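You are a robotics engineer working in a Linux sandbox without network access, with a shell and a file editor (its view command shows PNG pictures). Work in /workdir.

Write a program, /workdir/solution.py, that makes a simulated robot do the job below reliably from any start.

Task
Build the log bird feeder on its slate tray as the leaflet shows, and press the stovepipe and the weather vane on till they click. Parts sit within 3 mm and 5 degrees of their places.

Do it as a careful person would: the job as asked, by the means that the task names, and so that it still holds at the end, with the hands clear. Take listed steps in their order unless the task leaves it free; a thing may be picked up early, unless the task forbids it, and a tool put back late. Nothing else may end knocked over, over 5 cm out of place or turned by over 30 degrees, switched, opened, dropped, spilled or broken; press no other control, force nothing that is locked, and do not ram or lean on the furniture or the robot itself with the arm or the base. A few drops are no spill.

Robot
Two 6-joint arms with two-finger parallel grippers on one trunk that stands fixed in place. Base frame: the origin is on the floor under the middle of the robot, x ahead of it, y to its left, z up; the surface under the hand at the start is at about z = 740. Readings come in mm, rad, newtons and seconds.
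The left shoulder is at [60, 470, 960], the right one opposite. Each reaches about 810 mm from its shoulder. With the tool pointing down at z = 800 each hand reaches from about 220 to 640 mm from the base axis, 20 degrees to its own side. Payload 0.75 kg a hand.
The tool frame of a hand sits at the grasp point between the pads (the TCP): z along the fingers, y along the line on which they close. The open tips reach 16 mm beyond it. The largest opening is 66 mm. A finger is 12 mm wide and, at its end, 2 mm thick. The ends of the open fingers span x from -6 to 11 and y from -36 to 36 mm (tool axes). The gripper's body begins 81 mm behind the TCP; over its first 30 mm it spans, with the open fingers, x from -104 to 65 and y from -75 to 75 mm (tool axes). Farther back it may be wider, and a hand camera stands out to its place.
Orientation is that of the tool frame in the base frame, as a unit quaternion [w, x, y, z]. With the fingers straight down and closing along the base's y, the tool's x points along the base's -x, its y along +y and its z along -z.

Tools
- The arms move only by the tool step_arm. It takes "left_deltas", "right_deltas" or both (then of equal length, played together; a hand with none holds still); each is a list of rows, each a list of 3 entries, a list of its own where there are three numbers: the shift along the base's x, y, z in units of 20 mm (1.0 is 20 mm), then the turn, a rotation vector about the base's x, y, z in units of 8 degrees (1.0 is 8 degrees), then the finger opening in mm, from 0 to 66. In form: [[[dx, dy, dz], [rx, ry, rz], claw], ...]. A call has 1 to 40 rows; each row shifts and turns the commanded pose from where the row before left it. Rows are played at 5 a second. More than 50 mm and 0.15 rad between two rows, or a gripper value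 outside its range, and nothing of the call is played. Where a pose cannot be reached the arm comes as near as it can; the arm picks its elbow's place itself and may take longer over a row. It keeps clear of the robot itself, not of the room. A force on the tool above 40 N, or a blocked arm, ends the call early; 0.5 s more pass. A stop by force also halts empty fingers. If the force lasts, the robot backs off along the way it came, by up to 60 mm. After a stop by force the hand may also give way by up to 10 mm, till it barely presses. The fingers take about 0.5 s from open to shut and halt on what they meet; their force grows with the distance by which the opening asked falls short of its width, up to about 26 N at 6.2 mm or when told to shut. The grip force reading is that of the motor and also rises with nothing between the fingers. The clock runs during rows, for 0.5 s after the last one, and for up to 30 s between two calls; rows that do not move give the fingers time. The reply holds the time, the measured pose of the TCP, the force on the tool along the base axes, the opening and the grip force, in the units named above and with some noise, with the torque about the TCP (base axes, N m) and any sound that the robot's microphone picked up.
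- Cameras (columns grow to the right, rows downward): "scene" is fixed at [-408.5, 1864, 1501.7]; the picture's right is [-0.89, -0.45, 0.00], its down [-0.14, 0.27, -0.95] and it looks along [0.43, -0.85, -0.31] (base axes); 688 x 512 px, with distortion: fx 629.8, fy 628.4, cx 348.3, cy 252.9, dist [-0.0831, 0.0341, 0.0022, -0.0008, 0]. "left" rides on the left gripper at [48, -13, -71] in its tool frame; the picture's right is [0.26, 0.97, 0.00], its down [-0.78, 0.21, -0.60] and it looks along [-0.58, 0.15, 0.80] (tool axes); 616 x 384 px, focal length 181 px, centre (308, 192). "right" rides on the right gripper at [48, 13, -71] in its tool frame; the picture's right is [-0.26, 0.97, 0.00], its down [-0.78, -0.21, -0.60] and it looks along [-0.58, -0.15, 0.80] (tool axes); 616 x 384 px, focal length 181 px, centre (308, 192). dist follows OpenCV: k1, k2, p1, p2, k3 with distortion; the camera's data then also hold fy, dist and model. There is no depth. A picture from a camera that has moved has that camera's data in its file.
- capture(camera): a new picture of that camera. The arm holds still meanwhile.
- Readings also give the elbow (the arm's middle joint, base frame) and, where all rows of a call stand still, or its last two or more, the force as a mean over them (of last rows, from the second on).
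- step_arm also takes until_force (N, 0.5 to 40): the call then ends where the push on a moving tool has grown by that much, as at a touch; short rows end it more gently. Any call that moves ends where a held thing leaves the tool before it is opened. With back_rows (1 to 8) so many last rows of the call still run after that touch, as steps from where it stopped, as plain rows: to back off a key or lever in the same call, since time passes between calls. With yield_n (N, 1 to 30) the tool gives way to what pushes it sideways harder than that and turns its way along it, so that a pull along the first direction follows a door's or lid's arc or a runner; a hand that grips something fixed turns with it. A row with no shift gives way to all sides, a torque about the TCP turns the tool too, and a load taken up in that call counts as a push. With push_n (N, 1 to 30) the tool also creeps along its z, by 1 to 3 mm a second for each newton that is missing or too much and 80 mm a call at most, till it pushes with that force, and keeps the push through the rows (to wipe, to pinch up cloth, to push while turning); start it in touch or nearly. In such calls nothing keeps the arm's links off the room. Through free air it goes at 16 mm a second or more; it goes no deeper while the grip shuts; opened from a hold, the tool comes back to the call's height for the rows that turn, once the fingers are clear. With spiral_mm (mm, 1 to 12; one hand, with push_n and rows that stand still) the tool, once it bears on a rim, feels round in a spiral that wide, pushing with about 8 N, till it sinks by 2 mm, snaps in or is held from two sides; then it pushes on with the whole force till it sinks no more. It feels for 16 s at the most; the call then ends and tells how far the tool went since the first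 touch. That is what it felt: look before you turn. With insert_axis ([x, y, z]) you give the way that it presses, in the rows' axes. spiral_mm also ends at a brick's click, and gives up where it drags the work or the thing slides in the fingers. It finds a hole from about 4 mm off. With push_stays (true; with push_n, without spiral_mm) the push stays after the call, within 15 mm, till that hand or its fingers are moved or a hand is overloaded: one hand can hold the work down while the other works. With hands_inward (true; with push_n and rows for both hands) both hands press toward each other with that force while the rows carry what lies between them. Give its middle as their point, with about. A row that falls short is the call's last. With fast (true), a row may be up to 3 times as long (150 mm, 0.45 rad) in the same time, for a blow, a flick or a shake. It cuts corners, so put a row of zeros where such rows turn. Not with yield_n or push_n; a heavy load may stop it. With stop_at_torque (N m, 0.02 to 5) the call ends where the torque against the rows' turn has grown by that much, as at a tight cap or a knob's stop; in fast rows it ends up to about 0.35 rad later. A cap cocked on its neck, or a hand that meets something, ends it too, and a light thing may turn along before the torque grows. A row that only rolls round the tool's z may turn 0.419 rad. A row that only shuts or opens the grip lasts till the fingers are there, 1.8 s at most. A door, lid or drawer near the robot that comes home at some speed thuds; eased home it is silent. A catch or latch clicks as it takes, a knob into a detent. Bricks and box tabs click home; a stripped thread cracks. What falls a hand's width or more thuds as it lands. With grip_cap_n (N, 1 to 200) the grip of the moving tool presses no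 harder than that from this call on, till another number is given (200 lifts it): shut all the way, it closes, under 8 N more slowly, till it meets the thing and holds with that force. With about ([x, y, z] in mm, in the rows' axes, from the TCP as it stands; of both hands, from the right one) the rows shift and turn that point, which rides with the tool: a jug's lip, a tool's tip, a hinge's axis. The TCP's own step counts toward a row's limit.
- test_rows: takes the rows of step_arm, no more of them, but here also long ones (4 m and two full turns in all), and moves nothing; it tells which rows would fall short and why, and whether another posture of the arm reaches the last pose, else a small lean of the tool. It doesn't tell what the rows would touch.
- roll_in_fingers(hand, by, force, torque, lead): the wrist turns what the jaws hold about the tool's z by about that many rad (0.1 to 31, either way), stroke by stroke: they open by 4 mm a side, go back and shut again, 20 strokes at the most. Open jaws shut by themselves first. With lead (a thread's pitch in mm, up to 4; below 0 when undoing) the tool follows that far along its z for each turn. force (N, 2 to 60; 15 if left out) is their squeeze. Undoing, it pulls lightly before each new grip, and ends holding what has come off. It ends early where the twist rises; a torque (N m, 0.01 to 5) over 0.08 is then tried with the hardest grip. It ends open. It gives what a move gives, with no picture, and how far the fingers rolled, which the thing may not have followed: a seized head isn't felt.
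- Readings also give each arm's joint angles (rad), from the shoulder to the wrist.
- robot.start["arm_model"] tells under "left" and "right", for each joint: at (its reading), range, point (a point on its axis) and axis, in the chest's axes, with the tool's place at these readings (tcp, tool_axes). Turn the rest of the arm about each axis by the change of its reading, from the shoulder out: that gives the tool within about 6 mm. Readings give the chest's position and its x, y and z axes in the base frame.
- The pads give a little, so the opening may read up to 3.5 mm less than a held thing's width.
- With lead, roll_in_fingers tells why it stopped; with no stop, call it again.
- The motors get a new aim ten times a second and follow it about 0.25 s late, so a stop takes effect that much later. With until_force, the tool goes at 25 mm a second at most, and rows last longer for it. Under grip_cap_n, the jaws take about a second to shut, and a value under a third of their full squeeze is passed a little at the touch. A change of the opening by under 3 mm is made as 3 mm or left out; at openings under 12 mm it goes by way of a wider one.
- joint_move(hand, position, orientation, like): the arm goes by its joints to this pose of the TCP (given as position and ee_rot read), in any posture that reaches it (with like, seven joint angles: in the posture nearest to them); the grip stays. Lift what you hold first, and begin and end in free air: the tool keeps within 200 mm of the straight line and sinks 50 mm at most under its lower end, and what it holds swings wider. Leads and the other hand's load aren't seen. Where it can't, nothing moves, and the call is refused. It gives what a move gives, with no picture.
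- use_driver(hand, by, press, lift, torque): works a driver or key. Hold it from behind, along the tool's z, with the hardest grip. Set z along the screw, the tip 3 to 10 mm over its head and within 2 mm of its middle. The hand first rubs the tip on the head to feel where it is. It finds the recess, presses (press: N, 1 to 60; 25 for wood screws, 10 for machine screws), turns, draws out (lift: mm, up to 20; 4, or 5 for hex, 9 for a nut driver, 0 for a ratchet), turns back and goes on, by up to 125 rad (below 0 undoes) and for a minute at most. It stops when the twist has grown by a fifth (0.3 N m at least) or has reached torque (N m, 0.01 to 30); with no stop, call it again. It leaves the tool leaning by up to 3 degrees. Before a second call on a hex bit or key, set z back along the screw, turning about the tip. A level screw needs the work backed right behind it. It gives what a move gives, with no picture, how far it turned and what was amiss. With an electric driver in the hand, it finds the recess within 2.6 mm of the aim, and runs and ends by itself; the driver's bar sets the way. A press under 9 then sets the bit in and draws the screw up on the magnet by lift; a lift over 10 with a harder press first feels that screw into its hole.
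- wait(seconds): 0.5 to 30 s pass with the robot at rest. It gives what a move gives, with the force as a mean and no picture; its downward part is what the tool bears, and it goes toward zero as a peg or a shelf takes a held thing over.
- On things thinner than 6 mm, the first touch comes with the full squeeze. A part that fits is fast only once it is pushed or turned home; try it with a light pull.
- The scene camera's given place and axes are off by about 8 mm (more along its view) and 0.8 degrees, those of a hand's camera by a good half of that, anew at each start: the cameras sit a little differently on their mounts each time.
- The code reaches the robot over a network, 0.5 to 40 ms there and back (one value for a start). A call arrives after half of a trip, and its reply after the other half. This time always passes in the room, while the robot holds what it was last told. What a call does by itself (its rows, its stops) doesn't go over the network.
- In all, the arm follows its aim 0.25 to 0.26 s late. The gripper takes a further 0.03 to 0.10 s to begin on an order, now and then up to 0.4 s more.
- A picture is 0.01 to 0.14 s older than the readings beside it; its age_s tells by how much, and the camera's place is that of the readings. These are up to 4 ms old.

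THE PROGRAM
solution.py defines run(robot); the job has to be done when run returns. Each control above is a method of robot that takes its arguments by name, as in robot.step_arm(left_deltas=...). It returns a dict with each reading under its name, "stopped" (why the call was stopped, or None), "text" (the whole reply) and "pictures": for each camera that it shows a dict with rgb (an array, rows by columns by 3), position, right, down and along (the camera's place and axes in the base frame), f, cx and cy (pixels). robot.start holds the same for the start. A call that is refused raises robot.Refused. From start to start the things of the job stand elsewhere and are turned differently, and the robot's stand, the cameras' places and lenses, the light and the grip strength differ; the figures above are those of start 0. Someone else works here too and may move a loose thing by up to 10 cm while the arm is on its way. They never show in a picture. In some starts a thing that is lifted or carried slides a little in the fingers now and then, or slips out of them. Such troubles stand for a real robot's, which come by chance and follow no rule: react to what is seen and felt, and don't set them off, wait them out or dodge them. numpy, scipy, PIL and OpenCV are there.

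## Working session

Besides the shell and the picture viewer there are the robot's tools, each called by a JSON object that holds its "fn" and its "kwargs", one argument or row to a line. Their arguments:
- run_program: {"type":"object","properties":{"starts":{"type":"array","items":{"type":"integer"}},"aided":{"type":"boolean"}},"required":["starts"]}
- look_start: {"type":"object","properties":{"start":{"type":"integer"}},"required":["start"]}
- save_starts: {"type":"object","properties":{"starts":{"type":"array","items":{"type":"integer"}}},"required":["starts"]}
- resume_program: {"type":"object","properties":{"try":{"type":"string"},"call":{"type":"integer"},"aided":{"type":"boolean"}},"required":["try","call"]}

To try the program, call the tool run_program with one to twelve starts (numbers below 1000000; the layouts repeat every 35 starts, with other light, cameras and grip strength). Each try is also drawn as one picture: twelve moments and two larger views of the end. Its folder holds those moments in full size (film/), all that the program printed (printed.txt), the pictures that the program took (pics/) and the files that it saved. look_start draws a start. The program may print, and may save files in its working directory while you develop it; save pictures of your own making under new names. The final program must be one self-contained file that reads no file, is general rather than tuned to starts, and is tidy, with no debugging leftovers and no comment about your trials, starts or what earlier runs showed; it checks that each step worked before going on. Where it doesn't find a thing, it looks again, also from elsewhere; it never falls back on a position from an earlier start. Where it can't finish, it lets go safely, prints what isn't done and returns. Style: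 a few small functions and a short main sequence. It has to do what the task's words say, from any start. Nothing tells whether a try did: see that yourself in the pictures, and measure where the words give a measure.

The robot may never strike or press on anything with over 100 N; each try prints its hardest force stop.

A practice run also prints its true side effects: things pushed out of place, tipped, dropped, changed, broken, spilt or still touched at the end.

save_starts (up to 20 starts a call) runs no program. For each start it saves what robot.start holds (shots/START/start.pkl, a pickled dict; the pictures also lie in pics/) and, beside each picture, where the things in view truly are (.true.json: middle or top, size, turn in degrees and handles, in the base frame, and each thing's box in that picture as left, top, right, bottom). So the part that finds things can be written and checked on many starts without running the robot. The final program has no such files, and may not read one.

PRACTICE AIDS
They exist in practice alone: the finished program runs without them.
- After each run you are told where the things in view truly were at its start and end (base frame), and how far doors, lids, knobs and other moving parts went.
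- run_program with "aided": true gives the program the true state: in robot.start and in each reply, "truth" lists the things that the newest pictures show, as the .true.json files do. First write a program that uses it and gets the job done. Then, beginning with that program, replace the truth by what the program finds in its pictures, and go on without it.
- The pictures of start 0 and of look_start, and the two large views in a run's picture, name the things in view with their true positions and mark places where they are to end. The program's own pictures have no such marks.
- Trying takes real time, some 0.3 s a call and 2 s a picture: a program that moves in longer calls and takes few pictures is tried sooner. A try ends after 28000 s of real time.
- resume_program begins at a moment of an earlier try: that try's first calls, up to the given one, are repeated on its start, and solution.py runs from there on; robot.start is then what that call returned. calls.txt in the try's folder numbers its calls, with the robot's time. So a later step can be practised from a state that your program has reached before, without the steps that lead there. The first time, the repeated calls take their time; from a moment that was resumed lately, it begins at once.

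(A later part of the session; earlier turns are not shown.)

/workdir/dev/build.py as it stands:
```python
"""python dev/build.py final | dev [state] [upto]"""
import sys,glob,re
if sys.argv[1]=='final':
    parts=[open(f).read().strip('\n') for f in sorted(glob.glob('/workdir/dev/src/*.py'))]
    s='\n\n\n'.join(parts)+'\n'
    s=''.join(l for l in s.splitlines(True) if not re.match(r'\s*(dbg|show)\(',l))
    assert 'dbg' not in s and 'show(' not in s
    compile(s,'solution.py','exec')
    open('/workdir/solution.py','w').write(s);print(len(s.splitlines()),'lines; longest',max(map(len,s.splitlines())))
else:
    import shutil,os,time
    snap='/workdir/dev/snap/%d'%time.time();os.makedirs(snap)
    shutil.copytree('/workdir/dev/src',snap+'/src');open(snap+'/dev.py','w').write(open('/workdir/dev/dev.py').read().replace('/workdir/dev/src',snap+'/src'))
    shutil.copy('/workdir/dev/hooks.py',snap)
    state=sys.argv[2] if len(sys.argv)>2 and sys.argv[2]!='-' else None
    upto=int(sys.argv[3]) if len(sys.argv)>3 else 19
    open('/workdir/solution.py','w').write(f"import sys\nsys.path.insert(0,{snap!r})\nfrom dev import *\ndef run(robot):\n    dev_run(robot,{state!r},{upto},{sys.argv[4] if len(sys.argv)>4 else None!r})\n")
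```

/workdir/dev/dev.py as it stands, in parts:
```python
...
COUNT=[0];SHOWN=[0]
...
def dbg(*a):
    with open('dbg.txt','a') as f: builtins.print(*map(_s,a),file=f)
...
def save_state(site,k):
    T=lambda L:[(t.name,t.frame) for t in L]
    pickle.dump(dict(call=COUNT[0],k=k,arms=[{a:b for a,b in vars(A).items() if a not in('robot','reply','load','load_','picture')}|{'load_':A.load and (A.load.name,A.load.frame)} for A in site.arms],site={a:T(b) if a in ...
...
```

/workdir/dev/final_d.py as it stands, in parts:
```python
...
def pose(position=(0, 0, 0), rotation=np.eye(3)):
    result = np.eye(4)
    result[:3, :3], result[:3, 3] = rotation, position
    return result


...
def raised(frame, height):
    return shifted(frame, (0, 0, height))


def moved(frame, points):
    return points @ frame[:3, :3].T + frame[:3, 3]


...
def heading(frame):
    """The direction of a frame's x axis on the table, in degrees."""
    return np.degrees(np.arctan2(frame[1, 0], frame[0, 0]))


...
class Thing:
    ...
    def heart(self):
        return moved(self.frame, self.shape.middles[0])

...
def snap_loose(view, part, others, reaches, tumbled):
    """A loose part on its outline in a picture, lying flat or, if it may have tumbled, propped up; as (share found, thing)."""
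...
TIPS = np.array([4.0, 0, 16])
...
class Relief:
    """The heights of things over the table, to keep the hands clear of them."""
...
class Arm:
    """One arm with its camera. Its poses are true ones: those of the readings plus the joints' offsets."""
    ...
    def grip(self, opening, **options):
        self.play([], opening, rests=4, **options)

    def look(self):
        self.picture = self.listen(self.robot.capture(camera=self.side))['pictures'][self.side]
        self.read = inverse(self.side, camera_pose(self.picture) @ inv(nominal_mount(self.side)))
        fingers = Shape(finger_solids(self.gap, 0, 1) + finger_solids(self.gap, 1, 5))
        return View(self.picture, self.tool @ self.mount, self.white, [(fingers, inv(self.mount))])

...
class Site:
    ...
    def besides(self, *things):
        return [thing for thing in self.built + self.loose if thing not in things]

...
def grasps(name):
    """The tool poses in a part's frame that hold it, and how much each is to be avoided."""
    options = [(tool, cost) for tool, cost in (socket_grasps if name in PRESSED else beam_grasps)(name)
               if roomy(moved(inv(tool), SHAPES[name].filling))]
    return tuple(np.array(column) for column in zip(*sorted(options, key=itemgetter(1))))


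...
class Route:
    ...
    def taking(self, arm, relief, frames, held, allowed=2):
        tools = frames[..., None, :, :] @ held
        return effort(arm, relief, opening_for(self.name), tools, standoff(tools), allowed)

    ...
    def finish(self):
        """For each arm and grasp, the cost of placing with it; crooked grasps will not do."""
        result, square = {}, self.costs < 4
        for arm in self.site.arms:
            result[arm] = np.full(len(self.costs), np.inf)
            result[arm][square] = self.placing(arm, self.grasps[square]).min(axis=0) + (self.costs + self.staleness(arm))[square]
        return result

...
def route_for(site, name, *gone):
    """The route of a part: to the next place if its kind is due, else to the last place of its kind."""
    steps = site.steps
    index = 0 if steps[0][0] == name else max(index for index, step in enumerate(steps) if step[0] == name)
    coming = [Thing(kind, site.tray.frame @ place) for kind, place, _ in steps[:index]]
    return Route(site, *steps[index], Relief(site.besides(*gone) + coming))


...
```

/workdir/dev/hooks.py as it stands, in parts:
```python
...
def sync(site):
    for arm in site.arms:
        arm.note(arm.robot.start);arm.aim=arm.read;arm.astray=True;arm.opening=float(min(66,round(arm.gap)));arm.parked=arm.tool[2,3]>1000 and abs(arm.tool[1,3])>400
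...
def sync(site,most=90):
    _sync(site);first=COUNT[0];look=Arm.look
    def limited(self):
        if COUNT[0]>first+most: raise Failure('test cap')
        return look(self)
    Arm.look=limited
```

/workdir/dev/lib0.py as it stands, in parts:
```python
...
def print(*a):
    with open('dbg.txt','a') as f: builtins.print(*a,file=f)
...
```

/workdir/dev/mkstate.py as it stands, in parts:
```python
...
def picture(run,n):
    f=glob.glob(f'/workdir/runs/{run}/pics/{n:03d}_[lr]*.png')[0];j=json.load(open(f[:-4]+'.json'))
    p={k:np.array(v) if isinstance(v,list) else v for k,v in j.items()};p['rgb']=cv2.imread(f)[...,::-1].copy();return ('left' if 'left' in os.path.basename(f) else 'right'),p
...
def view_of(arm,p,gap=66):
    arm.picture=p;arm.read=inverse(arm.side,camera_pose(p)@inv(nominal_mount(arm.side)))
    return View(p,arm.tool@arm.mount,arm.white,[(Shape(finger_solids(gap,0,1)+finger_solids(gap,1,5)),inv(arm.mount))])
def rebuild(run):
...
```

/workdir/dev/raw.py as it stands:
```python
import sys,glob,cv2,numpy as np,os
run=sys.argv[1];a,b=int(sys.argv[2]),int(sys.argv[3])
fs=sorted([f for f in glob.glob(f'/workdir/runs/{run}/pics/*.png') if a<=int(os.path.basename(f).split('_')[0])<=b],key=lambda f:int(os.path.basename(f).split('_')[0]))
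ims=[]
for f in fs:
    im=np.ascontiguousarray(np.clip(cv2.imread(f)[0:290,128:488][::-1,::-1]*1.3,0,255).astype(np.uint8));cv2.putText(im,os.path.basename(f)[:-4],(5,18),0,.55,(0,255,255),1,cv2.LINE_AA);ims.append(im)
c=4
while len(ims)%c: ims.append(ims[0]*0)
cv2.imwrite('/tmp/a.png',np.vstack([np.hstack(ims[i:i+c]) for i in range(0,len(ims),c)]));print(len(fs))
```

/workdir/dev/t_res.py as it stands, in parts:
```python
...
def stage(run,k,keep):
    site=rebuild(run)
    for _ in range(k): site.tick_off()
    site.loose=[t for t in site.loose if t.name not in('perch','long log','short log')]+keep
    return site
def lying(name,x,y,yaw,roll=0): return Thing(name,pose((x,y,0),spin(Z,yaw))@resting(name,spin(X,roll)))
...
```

```bash
cd /workdir && cat dev/src/30_arm.py && cat dev/hooks.py | tail -60 && sed -n 1,200p dev/dev.py
```

```text
# ---------------------------------------------------------------- the arms

SIGN = {'left': 1, 'right': -1}
UPPER_ARM, FOREARM, HAND, CRANK = 305.84, 300.0, 199.72, 0.19607
FINGER = [(16, -0.8, 9.2, 0.1, 1.6), (-20, -13.5, 16.5, 3.4, 17), (-43, -21, 25.5, 5.3, 29),
          (-53, -23, 29, 6, 30), (-65, -23, 27, 6, 30), (-81, -23, 21, 6, 25)]
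TIPS = np.array([4.0, 0, 16])
BODY = [(both(28), both(76), -112, -74), ((-105, -35), both(42), -135, -81), ((40, 66), both(32), -111, -66)]
BALLS = np.array([(0, 45, -80, 55), (0, -45, -80, 55), (0, 30, -20, 43), (0, -30, -20, 43), (-85, 0, -105, 52),
                  (35, 0, -95, 52), (0, 0, -150, 62)])  # around the hand: middle and radius
TRUNK_FRONT, TRUNK_TOP = 160, 820
STIFFNESS = np.array([220, 220, 230, 80, 80, 20])  # N m / rad
LIMITS = np.array([(-1.7, -0.9, 0.5, -2.9, 0.3, -2.9), (1.7, 1.21, 2.6, 2.9, 2.1, 2.9)])


def finger_solids(gap, first, last):
    """Both fingers between two of their sections, each given as z and its ranges in x and y."""
    points = np.vstack([box((x0, x1), (y0, y1), (z,)) for z, x0, x1, y0, y1 in FINGER[first:last + 1]])
    return [('finger', (points + (0, gap / 2, 0)) * (1, side, 1)) for side in (1, -1)]


@cache
def hand_points(gap):
    """Points on the hand, and for each the margin that it needs."""
    depths, *ranges = np.transpose(FINGER)
    groups = [(lattice(both(25), both(30), (-235, -160), 40), 3)]
    for z, side in product((16, 10, 3, -4, -12, -20, -31, -43, -55, -68), (1, -1)):
        x0, x1, y0, y1 = (np.interp(-z, -depths, column) for column in ranges)
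        margin = (z < -10) + (z < -40)
        groups.append((lattice((x0, x1), (y0 + gap / 2, y1 + gap / 2), (z, z), 8 + 7 * margin) * (1, side, 1), margin))
    for x, y, back, front in BODY:
        groups += [(lattice(x, y, (front, front), 15), 2), (lattice(x, y, (back, back), 40), 3)]
    return np.vstack([points for points, _ in groups]), np.concatenate([[margin] * len(points) for points, margin in groups])


class Relief:
    """The heights of things over the table, to keep the hands clear of them."""

    def __init__(self, things):
        self.levels = np.full((len(UPWARD), len(GRID[0]), len(GRID[1])), TABLE, np.float32)
        self.levels[:, GRID[0] < TRUNK_FRONT + 30] = TRUNK_TOP - 10
        for window, heights in (thing.stamp for thing in things):
            np.maximum(self.levels[window], heights, out=self.levels[window])
        self.levels += np.float32(UPWARD)[:, None, None]

    def dip(self, frames, points, margins):
        """How deep points that ride on each of the frames reach into the relief."""
        frames = frames[..., :3, :].astype(np.float32)
        x, y, z = np.moveaxis(frames[..., :3] @ np.float32(points.T) + frames[..., 3:], -2, 0)
        rows, columns = (((c - float(axis[0] - 1)) / 2).astype(int).clip(0, len(axis) - 1) for axis, c in zip(GRID, (x, y)))
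        return (self.levels[np.minimum(margins, len(UPWARD) - 1), rows, columns] - z).max(axis=-1)

    def free(self, frames, name):
        """Whether the table is bare under and around a part in each of the frames."""
        shadows = frames.copy()
        shadows[..., 2, :] = 0, 0, 0, TABLE + UPWARD[3] + 1
        return self.dip(shadows, SHAPES[name].filling, 3) < 0


def nominal_mount(side):
    k = -SIGN[side]
    axes = [[-0.2562 * k, 0.9666, 0], [-0.776, -0.2055 * k, -0.5964], [-0.5765, -0.153 * k, 0.8027]]
    return pose((48.1, 12.8 * k, -71), Rotation.from_matrix(np.transpose(axes)).as_matrix())


def camera_pose(picture):
    axes = np.transpose([picture['right'], picture['down'], picture['along']])
    return pose(picture['position'], Rotation.from_matrix(axes).as_matrix())


def table_colour(picture):
    """The colour that the table has in this camera's pictures."""
    view = View(picture, camera_pose(picture), None)
    pixels = np.stack(np.meshgrid(np.arange(0, 616, 3), np.arange(0, 135, 3)), axis=-1)
    x, y, _ = np.moveaxis(view.on_level(pixels, TABLE), -1, 0)
    colours = view.colours(pixels)[(x > 290) & (x < 600) & (abs(y) < 450)]
    warmth = np.log(colours[:, 0] + 4) - np.log(colours[:, 2] + 4)
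    return np.median(colours[(abs(warmth - 0.28) < 0.2) & (colours[:, 1] > np.percentile(colours[:, 1], 40))], axis=0)


def shoulder(side):
    return np.array([60.0, 470 * SIGN[side], 960])


def forward(side, q):
    upper = turn(Z * q[0]) @ turn(Y * (q[1] + CRANK))
    fore = turn(Z * q[0]) @ turn(Y * (q[1] + q[2]))
    hand = fore @ turn(Z * q[3]) @ turn(Y * q[4]) @ turn(Z * q[5])
    return pose(shoulder(side) + UPPER_ARM * upper[:, 2] + FOREARM * fore[:, 2] + HAND * hand[:, 2], hand)


def inverse(side, tools):
    """The joint angles for one or many tool poses; the arm is stretched where they are too far."""
    x, y, z = np.moveaxis(tools[..., :3, 3] - HAND * tools[..., :3, 2] - shoulder(side), -1, 0)
    bend = np.arccos(((x * x + y * y + z * z - UPPER_ARM ** 2 - FOREARM ** 2) / (2 * UPPER_ARM * FOREARM)).clip(-1, 1))
    waist = np.arctan2(y, x)
    lift = np.arctan2(np.hypot(x, y), z) - np.arctan2(FOREARM * np.sin(bend), UPPER_ARM + FOREARM * np.cos(bend))
    fore = Rotation.from_euler('ZY', np.stack([waist, lift + bend], axis=-1).reshape(-1, 2)).as_matrix()
    wrist = fore.reshape(*waist.shape, 3, 3).swapaxes(-1, -2) @ tools[..., :3, :3]
    return np.stack([waist, lift - CRANK, bend + CRANK, np.arctan2(wrist[..., 1, 2], wrist[..., 0, 2]),
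                     np.arccos(wrist[..., 2, 2].clip(-1, 1)), np.arctan2(wrist[..., 2, 1], -wrist[..., 2, 0])], axis=-1)


def friction(q):
    """How far each joint sags from its command, and the half width of its dead band."""
    load = 7.2 * np.sin(q[1] + CRANK) + 4.0 * np.sin(q[1] + q[2])
    return np.array([0, 3.2 * load, 5, 0, 1, 0]) / 1000, np.array([3, 10 + 1.5 * load, 5.5, 2.5, 3, 3.5]) / 1000


class Setback(Exception):
    """A step went wrong; the job goes on from what is seen next."""


class Failure(Exception):
    """The job cannot go on."""


class Arm:
    """One arm with its camera. Its poses are true ones: those of the readings plus the joints' offsets."""

    def __init__(self, robot, side):
        self.robot, self.side, self.picture = robot, side, robot.start['pictures'][side]
        self.offsets, self.mount, self.white = np.zeros(6), nominal_mount(side), table_colour(self.picture)
        self.opening, self.clicked, self.knocks = 66.0, False, 0
        self.note(robot.start)
        self.aim, self.slack, self.astray, self.parked, self.load = self.read, np.zeros(6), True, False, None

    def listen(self, reply):
        self.clicked |= any(sound in str(reply.get('heard')) for sound in ('snap', 'click'))
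        return reply

    def note(self, reply):
        self.reply, self.gap = self.listen(reply), reply[self.side + '_finger_gap']
        rotation = Rotation.from_quat(np.roll(reply[self.side + '_ee_rot'], -1)).as_matrix()
        self.read = inverse(self.side, pose(reply[self.side + '_position'], rotation))

    @property
    def tool(self):
        return forward(self.side, self.read + self.offsets)

    def joints(self, tools):
        """The readings at which the tool truly has these poses."""
        return inverse(self.side, tools) - self.offsets

    @property
    def held(self):
        return self.load.at(self.tool @ self.load.frame)

    def bringing(self, frames):
        """The tool poses that bring the load to these frames."""
        return frames @ inv(self.load.frame)

    def strain(self, tools):
        """0 where the joints are far from their limits and the hand from the trunk, 1 at a limit, infinite beyond."""
        q = self.joints(tools)
        x, _, z = np.moveaxis(tools[..., :3, :3] @ BALLS[:, :3].T + tools[..., :3, 3:], -2, 0)
        clear = np.hypot((x - TRUNK_FRONT).clip(0), (z - TRUNK_TOP).clip(0)) - BALLS[:, 3]
        wrist = norm(tools[..., :2, 3] - HAND * tools[..., :2, 2], axis=-1)
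        travel = np.minimum(q - LIMITS[0], LIMITS[1] - q).min(axis=-1)
        room = np.min([travel / 0.3, clear.min(axis=-1) / 20, wrist / 30 - 5], axis=0)
        return np.where(room < 0, np.inf, (1 - room).clip(0) ** 2)

    def viewpoint(self, target, distance, roll=0, lean=0, swerve=0):
        """A tool pose from which the camera sees a point, leaning outward no more than the reach needs."""
        bearing = np.degrees(np.arctan2(*(target - shoulder(self.side))[1::-1])) + swerve
        for lean in range(lean, 65, 4):
            rotation = spin(Z, bearing) @ spin(Y, -lean) @ DOWNWARD @ spin(Z, roll)
            tool = pose(target - rotation @ (self.mount[:3, 3] + distance * np.array([-0.2, 0, 0.98])), rotation)
            if self.strain(tool) < 1:
                return tool
        return None

    def play(self, aims, opening=None, rests=1, **options):
        """Send joint aims as rows."""
        self.opening = self.opening if opening is None else opening
        aims = [self.aim, *aims]
        aims += aims[-1:] * rests
        rows = []
        for start, end in zip(aims, aims[1:]):
            first, last = forward(self.side, start), forward(self.side, end)
            count = int(max(norm(last[:3, 3] - first[:3, 3]) / 40, norm(turn_vector(last[:3, :3] @ first[:3, :3].T)) / 0.13)) + 1
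            poses = [forward(self.side, q) for q in np.linspace(start, end, count + 1)]
            rows += [[((b[:3, 3] - a[:3, 3]) / 20).tolist(), (np.degrees(turn_vector(b[:3, :3] @ a[:3, :3].T)) / 8).tolist(),
                      float(self.opening)] for a, b in zip(poses, poses[1:])]
        for first in range(0, len(rows), 40):
            self.note(self.robot.step_arm(**{self.side + '_deltas': rows[first:first + 40]}, **options))
            if self.reply['stopped'] or any('out of reach' in key for key in self.reply):
                self.aim, self.astray = self.read - friction(self.read)[0], True
                self.knocks += 'force' in str(self.reply['stopped'])
                if self.knocks > 5:
                    raise Failure(f'the {self.side} hand keeps running into something')
                raise Setback(self.reply['stopped'] or 'a pose was out of reach')
        self.aim = aims[-1]

    def follow(self, path, **options):
        """Take the joints along a path of readings, leading each by its sag and its dead band."""
        aims, last = [], self.read.copy()
        for q in path:
            moving = abs(q - last) > 0.0015
            self.slack[moving], last[moving] = np.sign(q - last)[moving], q[moving]
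            sag, band = friction(q)
            aims.append(q - sag + self.slack * band)
        self.play(aims, **options)

    def resync(self):
        """Make the robot's commanded pose known again; for use in free air."""
        self.aim, self.astray = self.read - friction(self.read)[0], False
        tool = forward(self.side, self.aim)
        self.note(self.robot.joint_move(hand=self.side, position=tool[:3, 3].tolist(),
                                        orientation=np.roll(Rotation.from_matrix(tool[:3, :3]).as_quat(), 1).tolist()))

    def swing(self, goal, relief, **options):
        """Move nearly straight in joint space, rising as far as it takes to pass over everything."""
        if self.astray:
            self.resync()
        if self.load and (depth := relief.dip(self.held.frame, self.load.shape.filling, 1)) > 0:
            self.glide(raised(self.tool, depth + 10), step=5, rests=2)
        start, end, self.parked = self.read, self.joints(goal), False
        count = int(max(norm(goal[:3, 3] - self.tool[:3, 3]) / 25, abs(end - start).max() / 0.12)) + 2
        tools = np.array([forward(self.side, q + self.offsets) for q in np.linspace(start, end, count)])
        points, margins = hand_points(round(self.gap))
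        lift = relief.dip(tools, points, margins + 3)
        if self.load:
            lift = np.maximum(lift, relief.dip(tools @ self.load.frame, self.load.shape.filling, 4))
        lift = maximum_filter1d(lift.clip(0), 3)
        tools[:, 2, 3] += np.minimum(np.maximum.accumulate(lift), np.maximum.accumulate(lift[::-1])[::-1])
        wrist = tools[:, :3, 3] - HAND * tools[:, :3, 2] - shoulder(self.side)
        excess = 1 - np.sqrt(597 ** 2 - wrist[:, 2:] ** 2) / norm(wrist[:, :2], axis=1, keepdims=True)
        tools[:, :2, 3] -= wrist[:, :2] * excess.clip(0)
        self.glide(*tools, goal, step=30, rests=2, **options)

    def glide(self, *goals, step=12, **options):
        """Move the tool in straight lines, by about step millimetres a row."""
        poses = [self.tool]
        for goal in goals:
            poses += list(between(poses[-1], goal, step))
        self.follow(self.joints(np.array(poses[1:])), **options)

    def settle(self, goal, tolerance=(1.2, 1.2, 2.0)):
        """Work off what the joints' friction has left of the way to a pose, without bearing on what is below."""
        lead = np.zeros(3)
        for _ in range(3):
            error = goal[:3, 3] - self.tool[:3, 3]
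            dbg('      settle', error, self.reply[self.side + '_force'][2])
            if self.reply[self.side + '_force'][2] > 12:
                goal, lead[2], error[2] = raised(goal, 0.5 - error[2]), 0, 0
            elif np.all(abs(error) < tolerance):
                break
            lead += 0.5 * error
            self.follow([self.joints(shifted(goal, lead))])

    def push(self, tool, force):
        """Bear down with the fingertips at a pose, leading each joint by the twist that its share of the force takes."""
        q = self.joints(tool)
        heights = [moved(forward(self.side, q + step), TIPS)[2] for step in np.vstack([np.zeros(6), np.eye(6) / 1000])]
        torques, (sag, band) = force * (heights[0] - np.array(heights[1:])), friction(q)
        self.slack = np.tanh(torques / STIFFNESS / band * 4)
        self.play([q - sag + self.slack * band + torques / STIFFNESS], rests=3)

    def grip(self, opening, **options):
        self.play([], opening, rests=4, **options)

    def look(self):
        self.picture = self.listen(self.robot.capture(camera=self.side))['pictures'][self.side]
        self.read = inverse(self.side, camera_pose(self.picture) @ inv(nominal_mount(self.side)))
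        fingers = Shape(finger_solids(self.gap, 0, 1) + finger_solids(self.gap, 1, 5))
        return View(self.picture, self.tool @ self.mount, self.white, [(fingers, inv(self.mount))])

    def park(self, relief):
        if not self.parked:
            self.swing(pose((300, 440 * SIGN[self.side], 1020), DOWNWARD), relief)
            self.parked = True
    def g(self,*goals,step=12,**o):
        key=(len(site.built),self.load and self.load.name)
        if self.load and step==30 and left[0] and key!=last[0]:
            last[0]=key
            if rng.random()<p*DROPW.get(self.load.name,1):
                left[0]-=1;glide(self,*goals[:rng.integers(1,len(goals)+1)],step=30,rests=0);dbg('  DROP',self.load.name,self.held.heart)
                try: self.grip(66)
                finally: self.grip(0)
                raise Setback('injected drop')
        glide(self,*goals,step=step,**o)
    Arm.glide=g
DROPW={'long log':.5,'short log':.5}
def turnvane(site):
    part=site.built.pop();place=STEPS[-1][1];stances=pressings('vane');costs=stance_costs(site,part,part.frame@stances)
    side,st=np.unravel_index(costs.argmin(),costs.shape);arm=site.arms[side];stance=stances[st]
    with site.including(part):
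        site.go(arm,raised(part.frame@stance,35),opening=20)
        for k in range(4):
            view=arm.look();tray=site.sight(view,place[:3,3],[],None,site.tray.frame)
            q,seen=measure(view,part.at(tray@place),site.feeder(tray));dbg('TURN',k,q,misfit(seen.frame,tray@place),tray[:3,3],heading(tray));print('vane',k,round(q,2),misfit(seen.frame,tray@place))
            if k in(1,2): straighten(arm,tray@place@stance)
            arm.glide(raised(tray@place@stance,16),step=5,rests=2)
        arm.glide(raised(arm.tool,40),step=6)
    site.built.append(part)

def knock(site,i,dx,dy,yaw,dz=13):
    "take a perch and let it go beside its seat, then forget about it"
    step=STEPS[i];site.reopen(step);part=Thing('perch',site.tray.frame@step[1]);site.loose.append(part);site.tried=[]
    for n in range(4):
        try:
            site.search({'perch'});part=[t for t in site.loose if t.name=='perch'][0]
            move=route_for(site,'perch',part).start([part]);take(site,*move);break
        except Setback as s: dbg('  knock setback',s);recover(site)
    arm=move[1];tray=survey(site,arm,route_for(site,'perch').place(arm));s=np.sign(step[1][1,3])
    h=arm.held.frame;c=moved(tray,step[1][:3,3]+(dx,s*dy,dz));hd=(heading(h)-heading(tray)+90)%180-90
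    tool=arm.bringing(pose(c,spin(Z,s*yaw-hd)@h[:3,:3]));arm.glide(tool,step=4,rests=2);arm.settle(tool,(1,1,2));let_go(site,arm)
    site.lost=[];site.tick_off();dbg('KNOCKED',i,dx,dy,yaw,'call',COUNT[0])
def late_knocks(site):
    for perch in STEPS[:2]: dbg('RECHECK call',COUNT[0]);recheck(site,perch)
    for i,*how in ((1,0,6,0),(0,0,4,4),(1,0,4,-4)):
        knock(site,i,*how);recheck(site,STEPS[i]);dbg('RECHECKED call',COUNT[0])

def sync(site):
    for arm in site.arms:
        arm.note(arm.robot.start);arm.aim=arm.read;arm.astray=True;arm.opening=float(min(66,round(arm.gap)));arm.parked=arm.tool[2,3]>1000 and abs(arm.tool[1,3])>400
def sync_tow(site):
    "tow the last log once, whatever else could be done"
    sync(site)
    for n in range(3):
        log=[t for t in site.loose if 'log' in t.name][0]
        try:
            pull=tow(site,log);dbg('TOW',log.heart,heading(log.frame),log.frame[2,2],pull and (moved(pull[1],TIPS),pull[2]));drag(site,log,*pull);break
        except Setback as s: dbg('SETBACK',s);recover(site)
_sync=sync
def sync(site,most=90):
    _sync(site);first=COUNT[0];look=Arm.look
    def limited(self):
        if COUNT[0]>first+most: raise Failure('test cap')
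        return look(self)
    Arm.look=limited
import pickle,sys,glob,time,builtins,os
for _f in sorted(glob.glob('/workdir/dev/src/*.py')): exec(compile(open(_f).read(),_f,'exec'))
np.set_printoptions(precision=2,suppress=True,linewidth=220)
LOG=[]
COUNT=[0];SHOWN=[0]
def _s(x):
    if isinstance(x,np.ndarray): return '['+' '.join('%.1f'%v for v in x.ravel())+']'
    if isinstance(x,(float,np.floating)): return '%.2f'%x
    if isinstance(x,(list,tuple)): return '('+' '.join(map(_s,x))+')'
    return str(x)
def dbg(*a):
    with open('dbg.txt','a') as f: builtins.print(*map(_s,a),file=f)
def show(text,view,things,others=()):
    if not os.path.exists('dbg.txt') or os.getcwd()=='/workdir': return
    os.makedirs('shown',exist_ok=True);SHOWN[0]+=1;tag=f'{COUNT[0]:04d}_{text.split()[0]}'
    cv2.imwrite(f'shown/{tag}.jpg',draw(view,things,others,s=1.25,roi=(48,0,568,330),text=f'{COUNT[0]} {things[-1].name if things else ""} {text}'))
    pickle.dump(dict(pic=view.picture_file,camera=view.camera,white=view.white,hand=view.hand_args,things=[(t.name,t.frame) for t in things],others=[(t.name,t.frame) for t in others]),open(f'shown/{tag}.pkl','wb'))
class Counting:
    def __init__(s,robot): s.r=robot;s.start=robot.start;s.Refused=robot.Refused
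    def __getattr__(s,k):
        f=getattr(s.r,k)
        def g(**kw):
            COUNT[0]+=1;r=f(**kw)
            odd=[f'{k}={v}' for k,v in r.items() if not k.startswith(('left_','right_','chest','stops so far','stopped in')) and k not in('time','text','pictures','truth','taken') and 'joints allow' not in k and 'head pan' not in k and v is not None]
            if odd: dbg('      [%d]'%COUNT[0],' '.join(odd)[:300])
            if k=='capture':
                p=r['pictures'][kw['camera']];os.makedirs('raw',exist_ok=True);s.last=os.path.abspath(f'raw/{COUNT[0]:04d}.pkl');pickle.dump(p,open(s.last,'wb'))
            return r
        return g
_look=Arm.look
def _look2(self):
    v=_look(self);v.picture_file=self.robot.last;v.hand_args=(self.gap,self.mount)
    pickle.dump(dict(pic=v.picture_file,camera=v.camera,white=v.white,hand=v.hand_args,side=self.side,read=self.read,things=[],others=[]),open(v.picture_file[:-4]+'v.pkl','wb'));return v
Arm.look=_look2
def load_shown(path):
    D=pickle.load(open(path,'rb'));gap,mount=D['hand']
    v=View(pickle.load(open(D['pic'],'rb')),D['camera'],D['white'],[(Shape(finger_solids(gap,0,1)+finger_solids(gap,1,5)),inv(mount))])
    return v,[Thing(*t) for t in D['things']],[Thing(*t) for t in D['others']]
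def save_state(site,k):
    T=lambda L:[(t.name,t.frame) for t in L]
    pickle.dump(dict(call=COUNT[0],k=k,arms=[{a:b for a,b in vars(A).items() if a not in('robot','reply','load','load_','picture')}|{'load_':A.load and (A.load.name,A.load.frame)} for A in site.arms],site={a:T(b) if a in('built','loose','lost') else b for a,b in vars(site).items() if a not in('arms','tried','steps')}),open(f'state{k:02d}.pkl','wb'))
def load_state(robot,path):
    D=pickle.load(open(path,'rb'));COUNT[0]=D['call'];arms=[]
    for d in D['arms']:
        A=Arm.__new__(Arm);vars(A).update(d);A.robot=robot;A.clicked=False;A.knocks=0;A.load=Thing(*d['load_']) if d.get('load_') else None;arms.append(A)
    site=Site(arms,np.eye(4))
    for a,b in D['site'].items(): setattr(site,a,[Thing(*t) for t in b] if a in('built','loose','lost') else b)
    site.steps=list(STEPS[D['k']:])
    return site,D['k']
def dev_run(robot,state=None,upto=19,hook=None):
    robot=Counting(robot);t0=time.time();c0=time.process_time()
    site,k0=load_state(robot,state) if state else (get_ready(robot),0)
    try:
        if hook and not hook.startswith('late_'):
            save_state(site,k0);exec(open(os.path.dirname(__file__)+'/hooks.py').read(),globals());globals()[hook](site)
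        for k,step in list(enumerate(leaflet_steps()))[k0:upto]:
            save_state(site,k);dbg('STEP',k,step[0],'call',COUNT[0],'t',round(time.time()-t0),'cpu',round(time.process_time()-c0))
            install(site)
        if upto==19:
            save_state(site,upto)
            if hook and hook.startswith('late_'): exec(open(os.path.dirname(__file__)+'/hooks.py').read(),globals());globals()[hook](site)
            for perch in STEPS[:2]: dbg('RECHECK call',COUNT[0]);recheck(site,perch)
        save_state(site,20);dbg('END call',COUNT[0],'t',round(time.time()-t0),'cpu',round(time.process_time()-c0))
    except (Failure,Setback,robot.Refused) as e: dbg('FAILURE',e);print('FAILURE',e)
    if upto==19 and len(site.built)==20:
        for A in site.arms:
            v=site.look_at(A,moved(site.tray.frame,np.array([0,0,160.])),product((220,260,300),(0,),(35,20),(0,20,-20)))
            if v is not None and (tray:=site.sight(v,(0,0,160),[])) is not None:
                F=site.feeder(tray)
                for j in [j for j,t in enumerate(F) if t.name in('roof','pipe','vane')]:
                    O=[t for t in F if t is not F[j]];q,seen=measure(v,F[j],O);dbg('  final',seen.name,q,misfit(seen.frame,F[j].frame))
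                show('final',v,[seen],O)
    withdraw(site)
def draw(view,things,others=(),s=2,roi=(108,0,508,260),gain=1.5,text=''):
    im=cv2.resize(np.clip(view.rgb[...,::-1]*gain,0,255).astype(np.uint8),None,fx=s,fy=s,interpolation=cv2.INTER_CUBIC)
    if things:
      points,normals,inner,outer,weight,*_=visible_edges(view,things,others,3.0)
      px=view.pixels(points)
      if len(px):
        off,st=edge_strengths(view,px,normals,inner,outer,2)
        good=((st>0.12)&(abs(off)<1.2)).any(1)
        for p,g in zip(px,good): cv2.circle(im,tuple(((p+.5)*s*16-8).astype(int)),14,(0,255,0) if g else (255,0,255),-1,cv2.LINE_AA,4)
    im=np.ascontiguousarray(im[int(roi[1]*s):int(roi[3]*s),int(roi[0]*s):int(roi[2]*s)][::-1,::-1]);cv2.putText(im,text,(5,18),0,.55,(0,255,255),1,cv2.LINE_AA);return im
def sheet(ims,cols,path='/tmp/a.png'):
    ims=list(ims)
    while len(ims)%cols: ims.append(ims[0]*0)
    cv2.imwrite(path,np.vstack([np.hstack(ims[i:i+cols]) for i in range(0,len(ims),cols)]))
def white_of(p):
    v=View(p,camera_pose(p),None);px=np.stack(np.meshgrid(np.arange(0,616,3),np.arange(0,135,3)),-1)
    P=v.on_level(px,740);m=(P[...,0]>290)&(P[...,0]<600)&(abs(P[...,1])<450)
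    c=v.colours(px)[m];ch=np.log(c[:,0]+4)-np.log(c[:,2]+4)
    k=(abs(ch-0.28)<0.2)&(c[:,1]>np.percentile(c[:,1],40))
    return np.median(c[k],0)
def diff(a,b):
    "a relative to b, world axes"
    return np.r_[a[:3,3]-b[:3,3],np.degrees(turn_vector(a[:3,:3]@b[:3,:3].T))]
def rel(a,b):
    d=inv(b)@a;return np.r_[d[:3,3],np.degrees(turn_vector(d[:3,:3]))]
def truth_things(T):
    return [(t['name'].replace('birch ',''),pose(t['centre'][:2]+[746 if 'perch' in t['name'] else 752],spin(Z,t['yaw']))) for t in T if 'roof' not in t['name']]
def all_truth(s):
    import json;T={}
    for f in glob.glob(f'/workdir/shots/{s%35}/pics/*.true.json'):
        for t in json.load(open(f))['things']: T[t['name'],tuple(t['centre'])]=t
    return truth_things(T.values())
def load_views(run,survey=True):
    D=pickle.load(open(f'/workdir/runs/{run}/log.pkl','rb'));V=[]
    for l in D['log']:
        if survey is not None and bool(l.get('survey'))!=survey: continue
        off,mount,white=D['arms'][l['side']]
        fingers=Shape(finger_solids(l['gap'],0,1)+finger_solids(l['gap'],1,5))
        V.append(View(l['pic'],forward(l['side'],l['read']+off)@mount,white,[(fingers,inv(mount))]))
    return V,D['tray']
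def survey_views(run):
    "the 14 survey views of a full run, and the tray"
    if os.path.exists(f'/workdir/runs/{run}/log.pkl'): return load_views(run)
    D=pickle.load(open(f'/workdir/runs/{run}/state00.pkl','rb'))
    fs=[f for f in sorted(glob.glob(f'/workdir/runs/{run}/raw/*v.pkl')) if int(f[-9:-5])<=D['call']]
    V=[load_shown(f)[0] for f in fs];return [v for v,f in zip(V,fs) if int(f[-9:-5])>35],D['site']['built'][0][1]
_play=Arm.play
TRACE=[]
def _play2(self,*a,**k):
    try: _play(self,*a,**k)
    finally:
        r=self.reply;TRACE.append(dict(call=COUNT[0],side=self.side,aim=self.aim.copy(),read=self.read.copy(),wrench=np.r_[r[self.side+'_force'],r[self.side+'_ft_torque']],gap=self.gap))
        if len(TRACE)%5==0: pickle.dump(TRACE,open('trace.pkl','wb'))
Arm.play=_play2
```

```bash
cd /workdir/dev && cat > t_51.py <<'E'
from t_res import *
np.set_printoptions(precision=1,suppress=True,linewidth=160)
run='065_start7151'
site=stage(run,1,[lying('perch',657,-73,97)])
part=site.loose[-1];A=site.arms[1]
held,costs=grasps('perch')
for n,gap in ((110,24),(112,24),(119,24),(135,24),(164,24),(169,24),(184,24)):
    v=view_of(A,picture(run,n)[1],gap)
    best=max((snap_loose(v,lying('perch',x,-70,yw),site.besides(part),(20,12,8,4,2,2),True) for x,yw in ((657,97),(675,94),(693,91))),key=merit)
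    q,s=best
    tool=raised(A.tool,-15)@pose((0,0,45))
    g=inv(s.frame)@tool
    print(n,'q %.2f'%q,s.heart,'%.0f'%heading(s.frame),'tool y',(100*tool[:3,1]).round(),'z',(100*tool[:3,2]).round(),'tips in part',moved(g,TIPS))
lf=[t for t in site.loose if t.name=='leaflet'][0];print(moved(lf.frame,lf.shape.corners[-8:]).round())
r=route_for(site,'perch');site.tried=[];site.attempt=0
rel=Relief(site.besides(part))
c=r.taking(A,rel,part.frame,held)+costs
for i in np.argsort(c)[:25]:
    t=part.frame@held[i];print('%.1f %.1f'%(c[i],costs[i]),'y',(100*held[i][:3,1]).round(),'z',(100*held[i][:3,2]).round(),moved(held[i],TIPS),'finish %.1f'%r.finish[A][i])
E
python t_51.py
```

```text
110 q 0.83 [658.5 -74.1 745.7] 97 tool y [-96.  26.  -0.] z [   2.    6. -100.] tips in part [ -8.9 144.3  82.6]
112 q 0.86 [658.  -70.4 744.4] 97 tool y [-86. -10. -50.] z [ 46.  26. -85.] tips in part [-40.   -1.7   1.9]
119 q 0.91 [657.2 -73.3 745.8] 97 tool y [87. 11. 49.] z [ 40.  42. -81.] tips in part [-16.9   1.   -6.8]
135 q 0.74 [670.1 -67.5 745.3] 101 tool y [-86. -11. -50.] z [ 46.  26. -85.] tips in part [-36.3  17.7   0.1]
164 q 0.62 [670.1 -65.8 745. ] 101 tool y [-79. -18. -58.] z [ 51.  32. -80.] tips in part [-36.9   3.3  -1.3]
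169 q 0.81 [695.9 -69.2 746.5] 87 tool y [-79. -18. -58.] z [ 51.  33. -80.] tips in part [-46.1  13.6  -1.1]
184 q 0.67 [675.7 -68.  746.1] 105 tool y [78. 18. 59.] z [ 45.  49. -75.] tips in part [-21.    9.3   3. ]
[[ 690. -125.  741.]
 [ 837. -145.  998.]
 [ 746.  291.  740.]
 [ 893.  272.  998.]
 [ 691. -125.  740.]
 [ 838. -145.  998.]
 [ 747.  291.  740.]
 [ 894.  272.  997.]]
12.0 8.0 y [  0.  87. -50.] z [ 21. -49. -85.] [-34.6  -1.   -0.7] finish inf
12.3 8.3 y [ 24.  88. -41.] z [ 39. -47. -79.] [-9.2 -0.9 -1.2] finish inf
12.5 9.2 y [  0.  87. -50.] z [ 21. -49. -85.] [-49.6  -1.   -0.7] finish inf
12.8 9.1 y [ 24.  88. -41.] z [ 39. -47. -79.] [-19.2  -0.9  -1.2] finish inf
13.6 10.4 y [ 24.  88. -41.] z [ 39. -47. -79.] [-34.2  -0.9  -1.2] finish inf
14.3 10.2 y [ 24.  88. -41.] z [ 26. -46. -85.] [-34.5  -0.9  -1.3] finish inf
14.5 11.6 y [ 24.  88. -41.] z [ 39. -47. -79.] [-49.2  -0.9  -1.2] finish inf
14.8 11.4 y [ 24.  88. -41.] z [ 26. -46. -85.] [-49.5  -0.9  -1.3] finish inf
16.2 12.2 y [ 22.  84. -50.] z [  7. -53. -85.] [-49.9  -1.1  -0.7] finish inf
inf 13.0 y [ 43.  81. -41.] z [-61.  -8. -79.] [33.8 -0.2 -1.2] finish inf
inf 13.0 y [ 43.  81. -41.] z [ 28. -55. -79.] [35.6 -1.1 -1.2] finish inf
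inf 13.0 y [ 43. -81.  41.] z [ 61.  -8. -79.] [36.2 -0.2 -1.2] finish inf
inf 13.0 y [ 43. -81.  41.] z [-28. -55. -79.] [34.4 -1.1 -1.2] finish inf
inf 13.0 y [ 43. -81. -41.] z [ 28.  55. -79.] [35.6  1.1 -1.2] finish inf
inf 13.0 y [ 43. -81. -41.] z [-61.   8. -79.] [33.8  0.2 -1.2] finish inf
inf 13.0 y [-43. -81.  41.] z [ 28. -55. -79.] [35.6 -1.1 -1.2] finish inf
inf 13.0 y [-43. -81.  41.] z [-61.  -8. -79.] [33.8 -0.2 -1.2] finish inf
inf 13.0 y [-46. -86. -21.] z [ 73. -23. -64.] [-48.5  -0.5  -2.1] finish inf
inf 13.0 y [-46. -86. -21.] z [-60.  47. -64.] [-51.2   0.9  -2.1] finish inf
inf 13.0 y [-43.  81.  41.] z [-61.   8. -79.] [33.8  0.2 -1.2] finish inf
inf 13.0 y [-43.  81.  41.] z [ 28.  55. -79.] [35.6  1.1 -1.2] finish inf
inf 13.0 y [-43.  81. -41.] z [-28. -55. -79.] [34.4 -1.1 -1.2] finish inf
inf 13.0 y [-43.  81. -41.] z [ 61.  -8. -79.] [36.2 -0.2 -1.2] finish inf
inf 13.0 y [43. 81. 41.] z [-28.  55. -79.] [34.4  1.1 -1.2] finish inf
inf 13.0 y [43. 81. 41.] z [ 61.   8. -79.] [36.2  0.2 -1.2] finish inf
```

```bash
cd /workdir/dev && cat >> hooks.py <<'E'
def sync_watch(site):
    "a picture after each grip, to see the grasp"
    sync(site,40);grip=Arm.grip
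    def watched(self,opening,**o):
        if opening==0: self.look()
        grip(self,opening,**o);dbg('   grip',opening,self.gap,moved(self.tool,TIPS),np.array(self.reply[self.side+'_force']));self.look()
    Arm.grip=watched
E
cat > t_52.py <<'E'
from t_res import *
run='065_start7151'
site=stage(run,1,[lying('perch',657,-73,97)])
site.loose+=[t for t in rebuild(run).loose if 'log' in t.name]
print([(t.name,t.heart.round()) for t in site.loose])
os.chdir('/workdir/runs/'+run);COUNT[0]=85;save_state(site,1)
E
python t_52.py && python build.py dev /workdir/runs/065_start7151/state01.pkl 2 sync_watch
```

```text
[('leaflet', array([728., -17., 780.])), ('roof', array([ 389., -259.,  796.])), ('red gable', array([ 513., -253.,  753.])), ('green gable', array([ 564., -222.,  752.])), ('pipe', array([ 683., -234.,  751.])), ('vane', array([ 574., -371.,  747.])), ('perch', array([657., -73., 746.])), ('long log', array([503., 370., 751.])), ('long log', array([621., 375., 751.])), ('long log', array([388., 371., 752.])), ('long log', array([444., 379., 752.])), ('long log', array([435., 534., 751.])), ('long log', array([561., 405., 751.])), ('short log', array([323.,  71., 752.])), ('short log', array([558., 205., 752.])), ('short log', array([432., 250., 752.])), ('short log', array([709., 375., 752.])), ('short log', array([364., 175., 750.])), ('short log', array([322., 315., 753.]))]
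```

{"fn": "resume_program", "kwargs": {
  "try": "065_start7151",
  "call": 85
}}

```text
start 7151: the program ran to its end; ended at 303 s after 43 calls; force stops 0; side effects: feeder perch1 is still touched; picture: runs/066_start7151/film.png
truly, at the start (base frame, mm): birch perch middle [352.0, -39.0, 746.0], turned -23.0 degrees; birch perch middle [651.0, -74.0, 746.0], turned 97.0 degrees; long log middle [428.0, 533.0, 752.0], turned 106.0 degrees; long log middle [380.0, 372.0, 752.0], turned -88.0 degrees; short log middle [315.0, 315.0, 752.0], turned -74.0 degrees; short log middle [356.0, 175.0, 752.0], turned 14.0 degrees; long log middle [437.0, 378.0, 752.0], turned -81.0 degrees; long log middle [497.0, 370.0, 752.0], turned -98.0 degrees; short log middle [316.0, 71.0, 752.0], turned 101.0 degrees; short log middle [425.0, 250.0, 752.0], turned -13.0 degrees; long log middle [554.0, 404.0, 752.0], turned -87.0 degrees; long log middle [615.0, 375.0, 752.0], turned -93.0 degrees; short log middle [703.0, 374.0, 752.0], turned -89.0 degrees; short log middle [551.0, 205.0, 752.0], turned -81.0 degrees; red gable middle [509.0, -254.0, 789.0], turned -96.0 degrees; green gable middle [559.0, -223.0, 789.0], turned -87.0 degrees
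truly, at the end (base frame, mm): birch perch middle [505.0, -93.0, 776.0], turned 0.0 degrees; birch perch middle [288.0, 437.0, 1011.0], turned 1.0 degrees; long log middle [428.0, 533.0, 752.0], turned 106.0 degrees; long log middle [380.0, 372.0, 752.0], turned -88.0 degrees; short log middle [315.0, 315.0, 752.0], turned -74.0 degrees; short log middle [356.0, 175.0, 752.0], turned 14.0 degrees; long log middle [437.0, 378.0, 752.0], turned -81.0 degrees; long log middle [497.0, 370.0, 752.0], turned -98.0 degrees; short log middle [316.0, 71.0, 752.0], turned 101.0 degrees; short log middle [425.0, 250.0, 752.0], turned -13.0 degrees; long log middle [554.0, 404.0, 752.0], turned -87.0 degrees; long log middle [615.0, 375.0, 752.0], turned -93.0 degrees; short log middle [703.0, 374.0, 752.0], turned -89.0 degrees; short log middle [551.0, 205.0, 752.0], turned -81.0 degrees; red gable middle [509.0, -254.0, 789.0], turned -96.0 degrees; green gable middle [559.0, -223.0, 789.0], turned -87.0 degrees
FAILURE test cap
```

```bash
cd /workdir && head -40 runs/066_start7151/dbg.txt && python dev/raw.py 066_start7151 0 1000
```

```text
STEP 1 perch call 85 t 0 cpu 0
  start perch [657.0 -73.0 746.0] right cost 17.0 grasp 8.0 staged
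    look 0.65 [3.1 -1.3 -1.8 0.0 0.1 -0.1]
  SETBACK the perch has moved
   grip 35.80 35.70 [643.9 -121.9 799.2] [2.3 0.5 0.9]
  start perch [657.9 -69.7 746.1] right cost 16.2 grasp 6.9 staged
    look 0.68 [-3.8 1.5 0.0 0.0 0.0 0.0]
      settle [-0.0 -0.4 -2.8] 7.00
      settle [-0.8 -0.8 -2.8] 6.00
      settle [-1.1 -1.0 -2.8] 7.70
   grip 18 17.10 [660.6 -91.9 746.8] [-1.0 0.7 7.2]
      settle [2.3 0.3 -3.4] 7.20
      settle [-1.5 -0.3 -3.7] 7.90
      settle [-2.8 -0.4 -3.6] 9.10
   grip 0 12.90 [663.9 -90.9 746.3] [-4.6 -3.7 9.0]
    gap 12.90 [1.4 1.9 1.3 -1.0 0.1 -0.0]
    load 0.73 [2.0 -3.4 1.4 -28.3 0.1 -12.4]
  stage [370.8 72.1 746.0] 91.50
    load 0.65 [-1.6 -0.6 0.4 0.5 1.8 -1.2]
      settle [-0.2 -0.6 -2.9] 6.10
      settle [-0.5 -2.1 -2.9] 7.40
      settle [-0.6 -2.2 -2.9] 11.00
   grip 24 23.80 [372.7 55.5 745.3] [3.0 4.0 1.0]
  start perch [371.9 73.9 746.0] left cost 0.8 grasp 0.0 direct
    look 0.80 [0.4 -0.7 -1.3 0.0 0.2 -2.8]
      settle [1.1 -1.4 1.7] 3.10
      settle [-2.8 3.5 -3.7] -5.20
      settle [-2.2 0.6 -2.1] -5.10
   grip 0 10.80 [372.3 74.3 738.1] [-1.8 2.4 6.8]
FAILURE test cap
11
```

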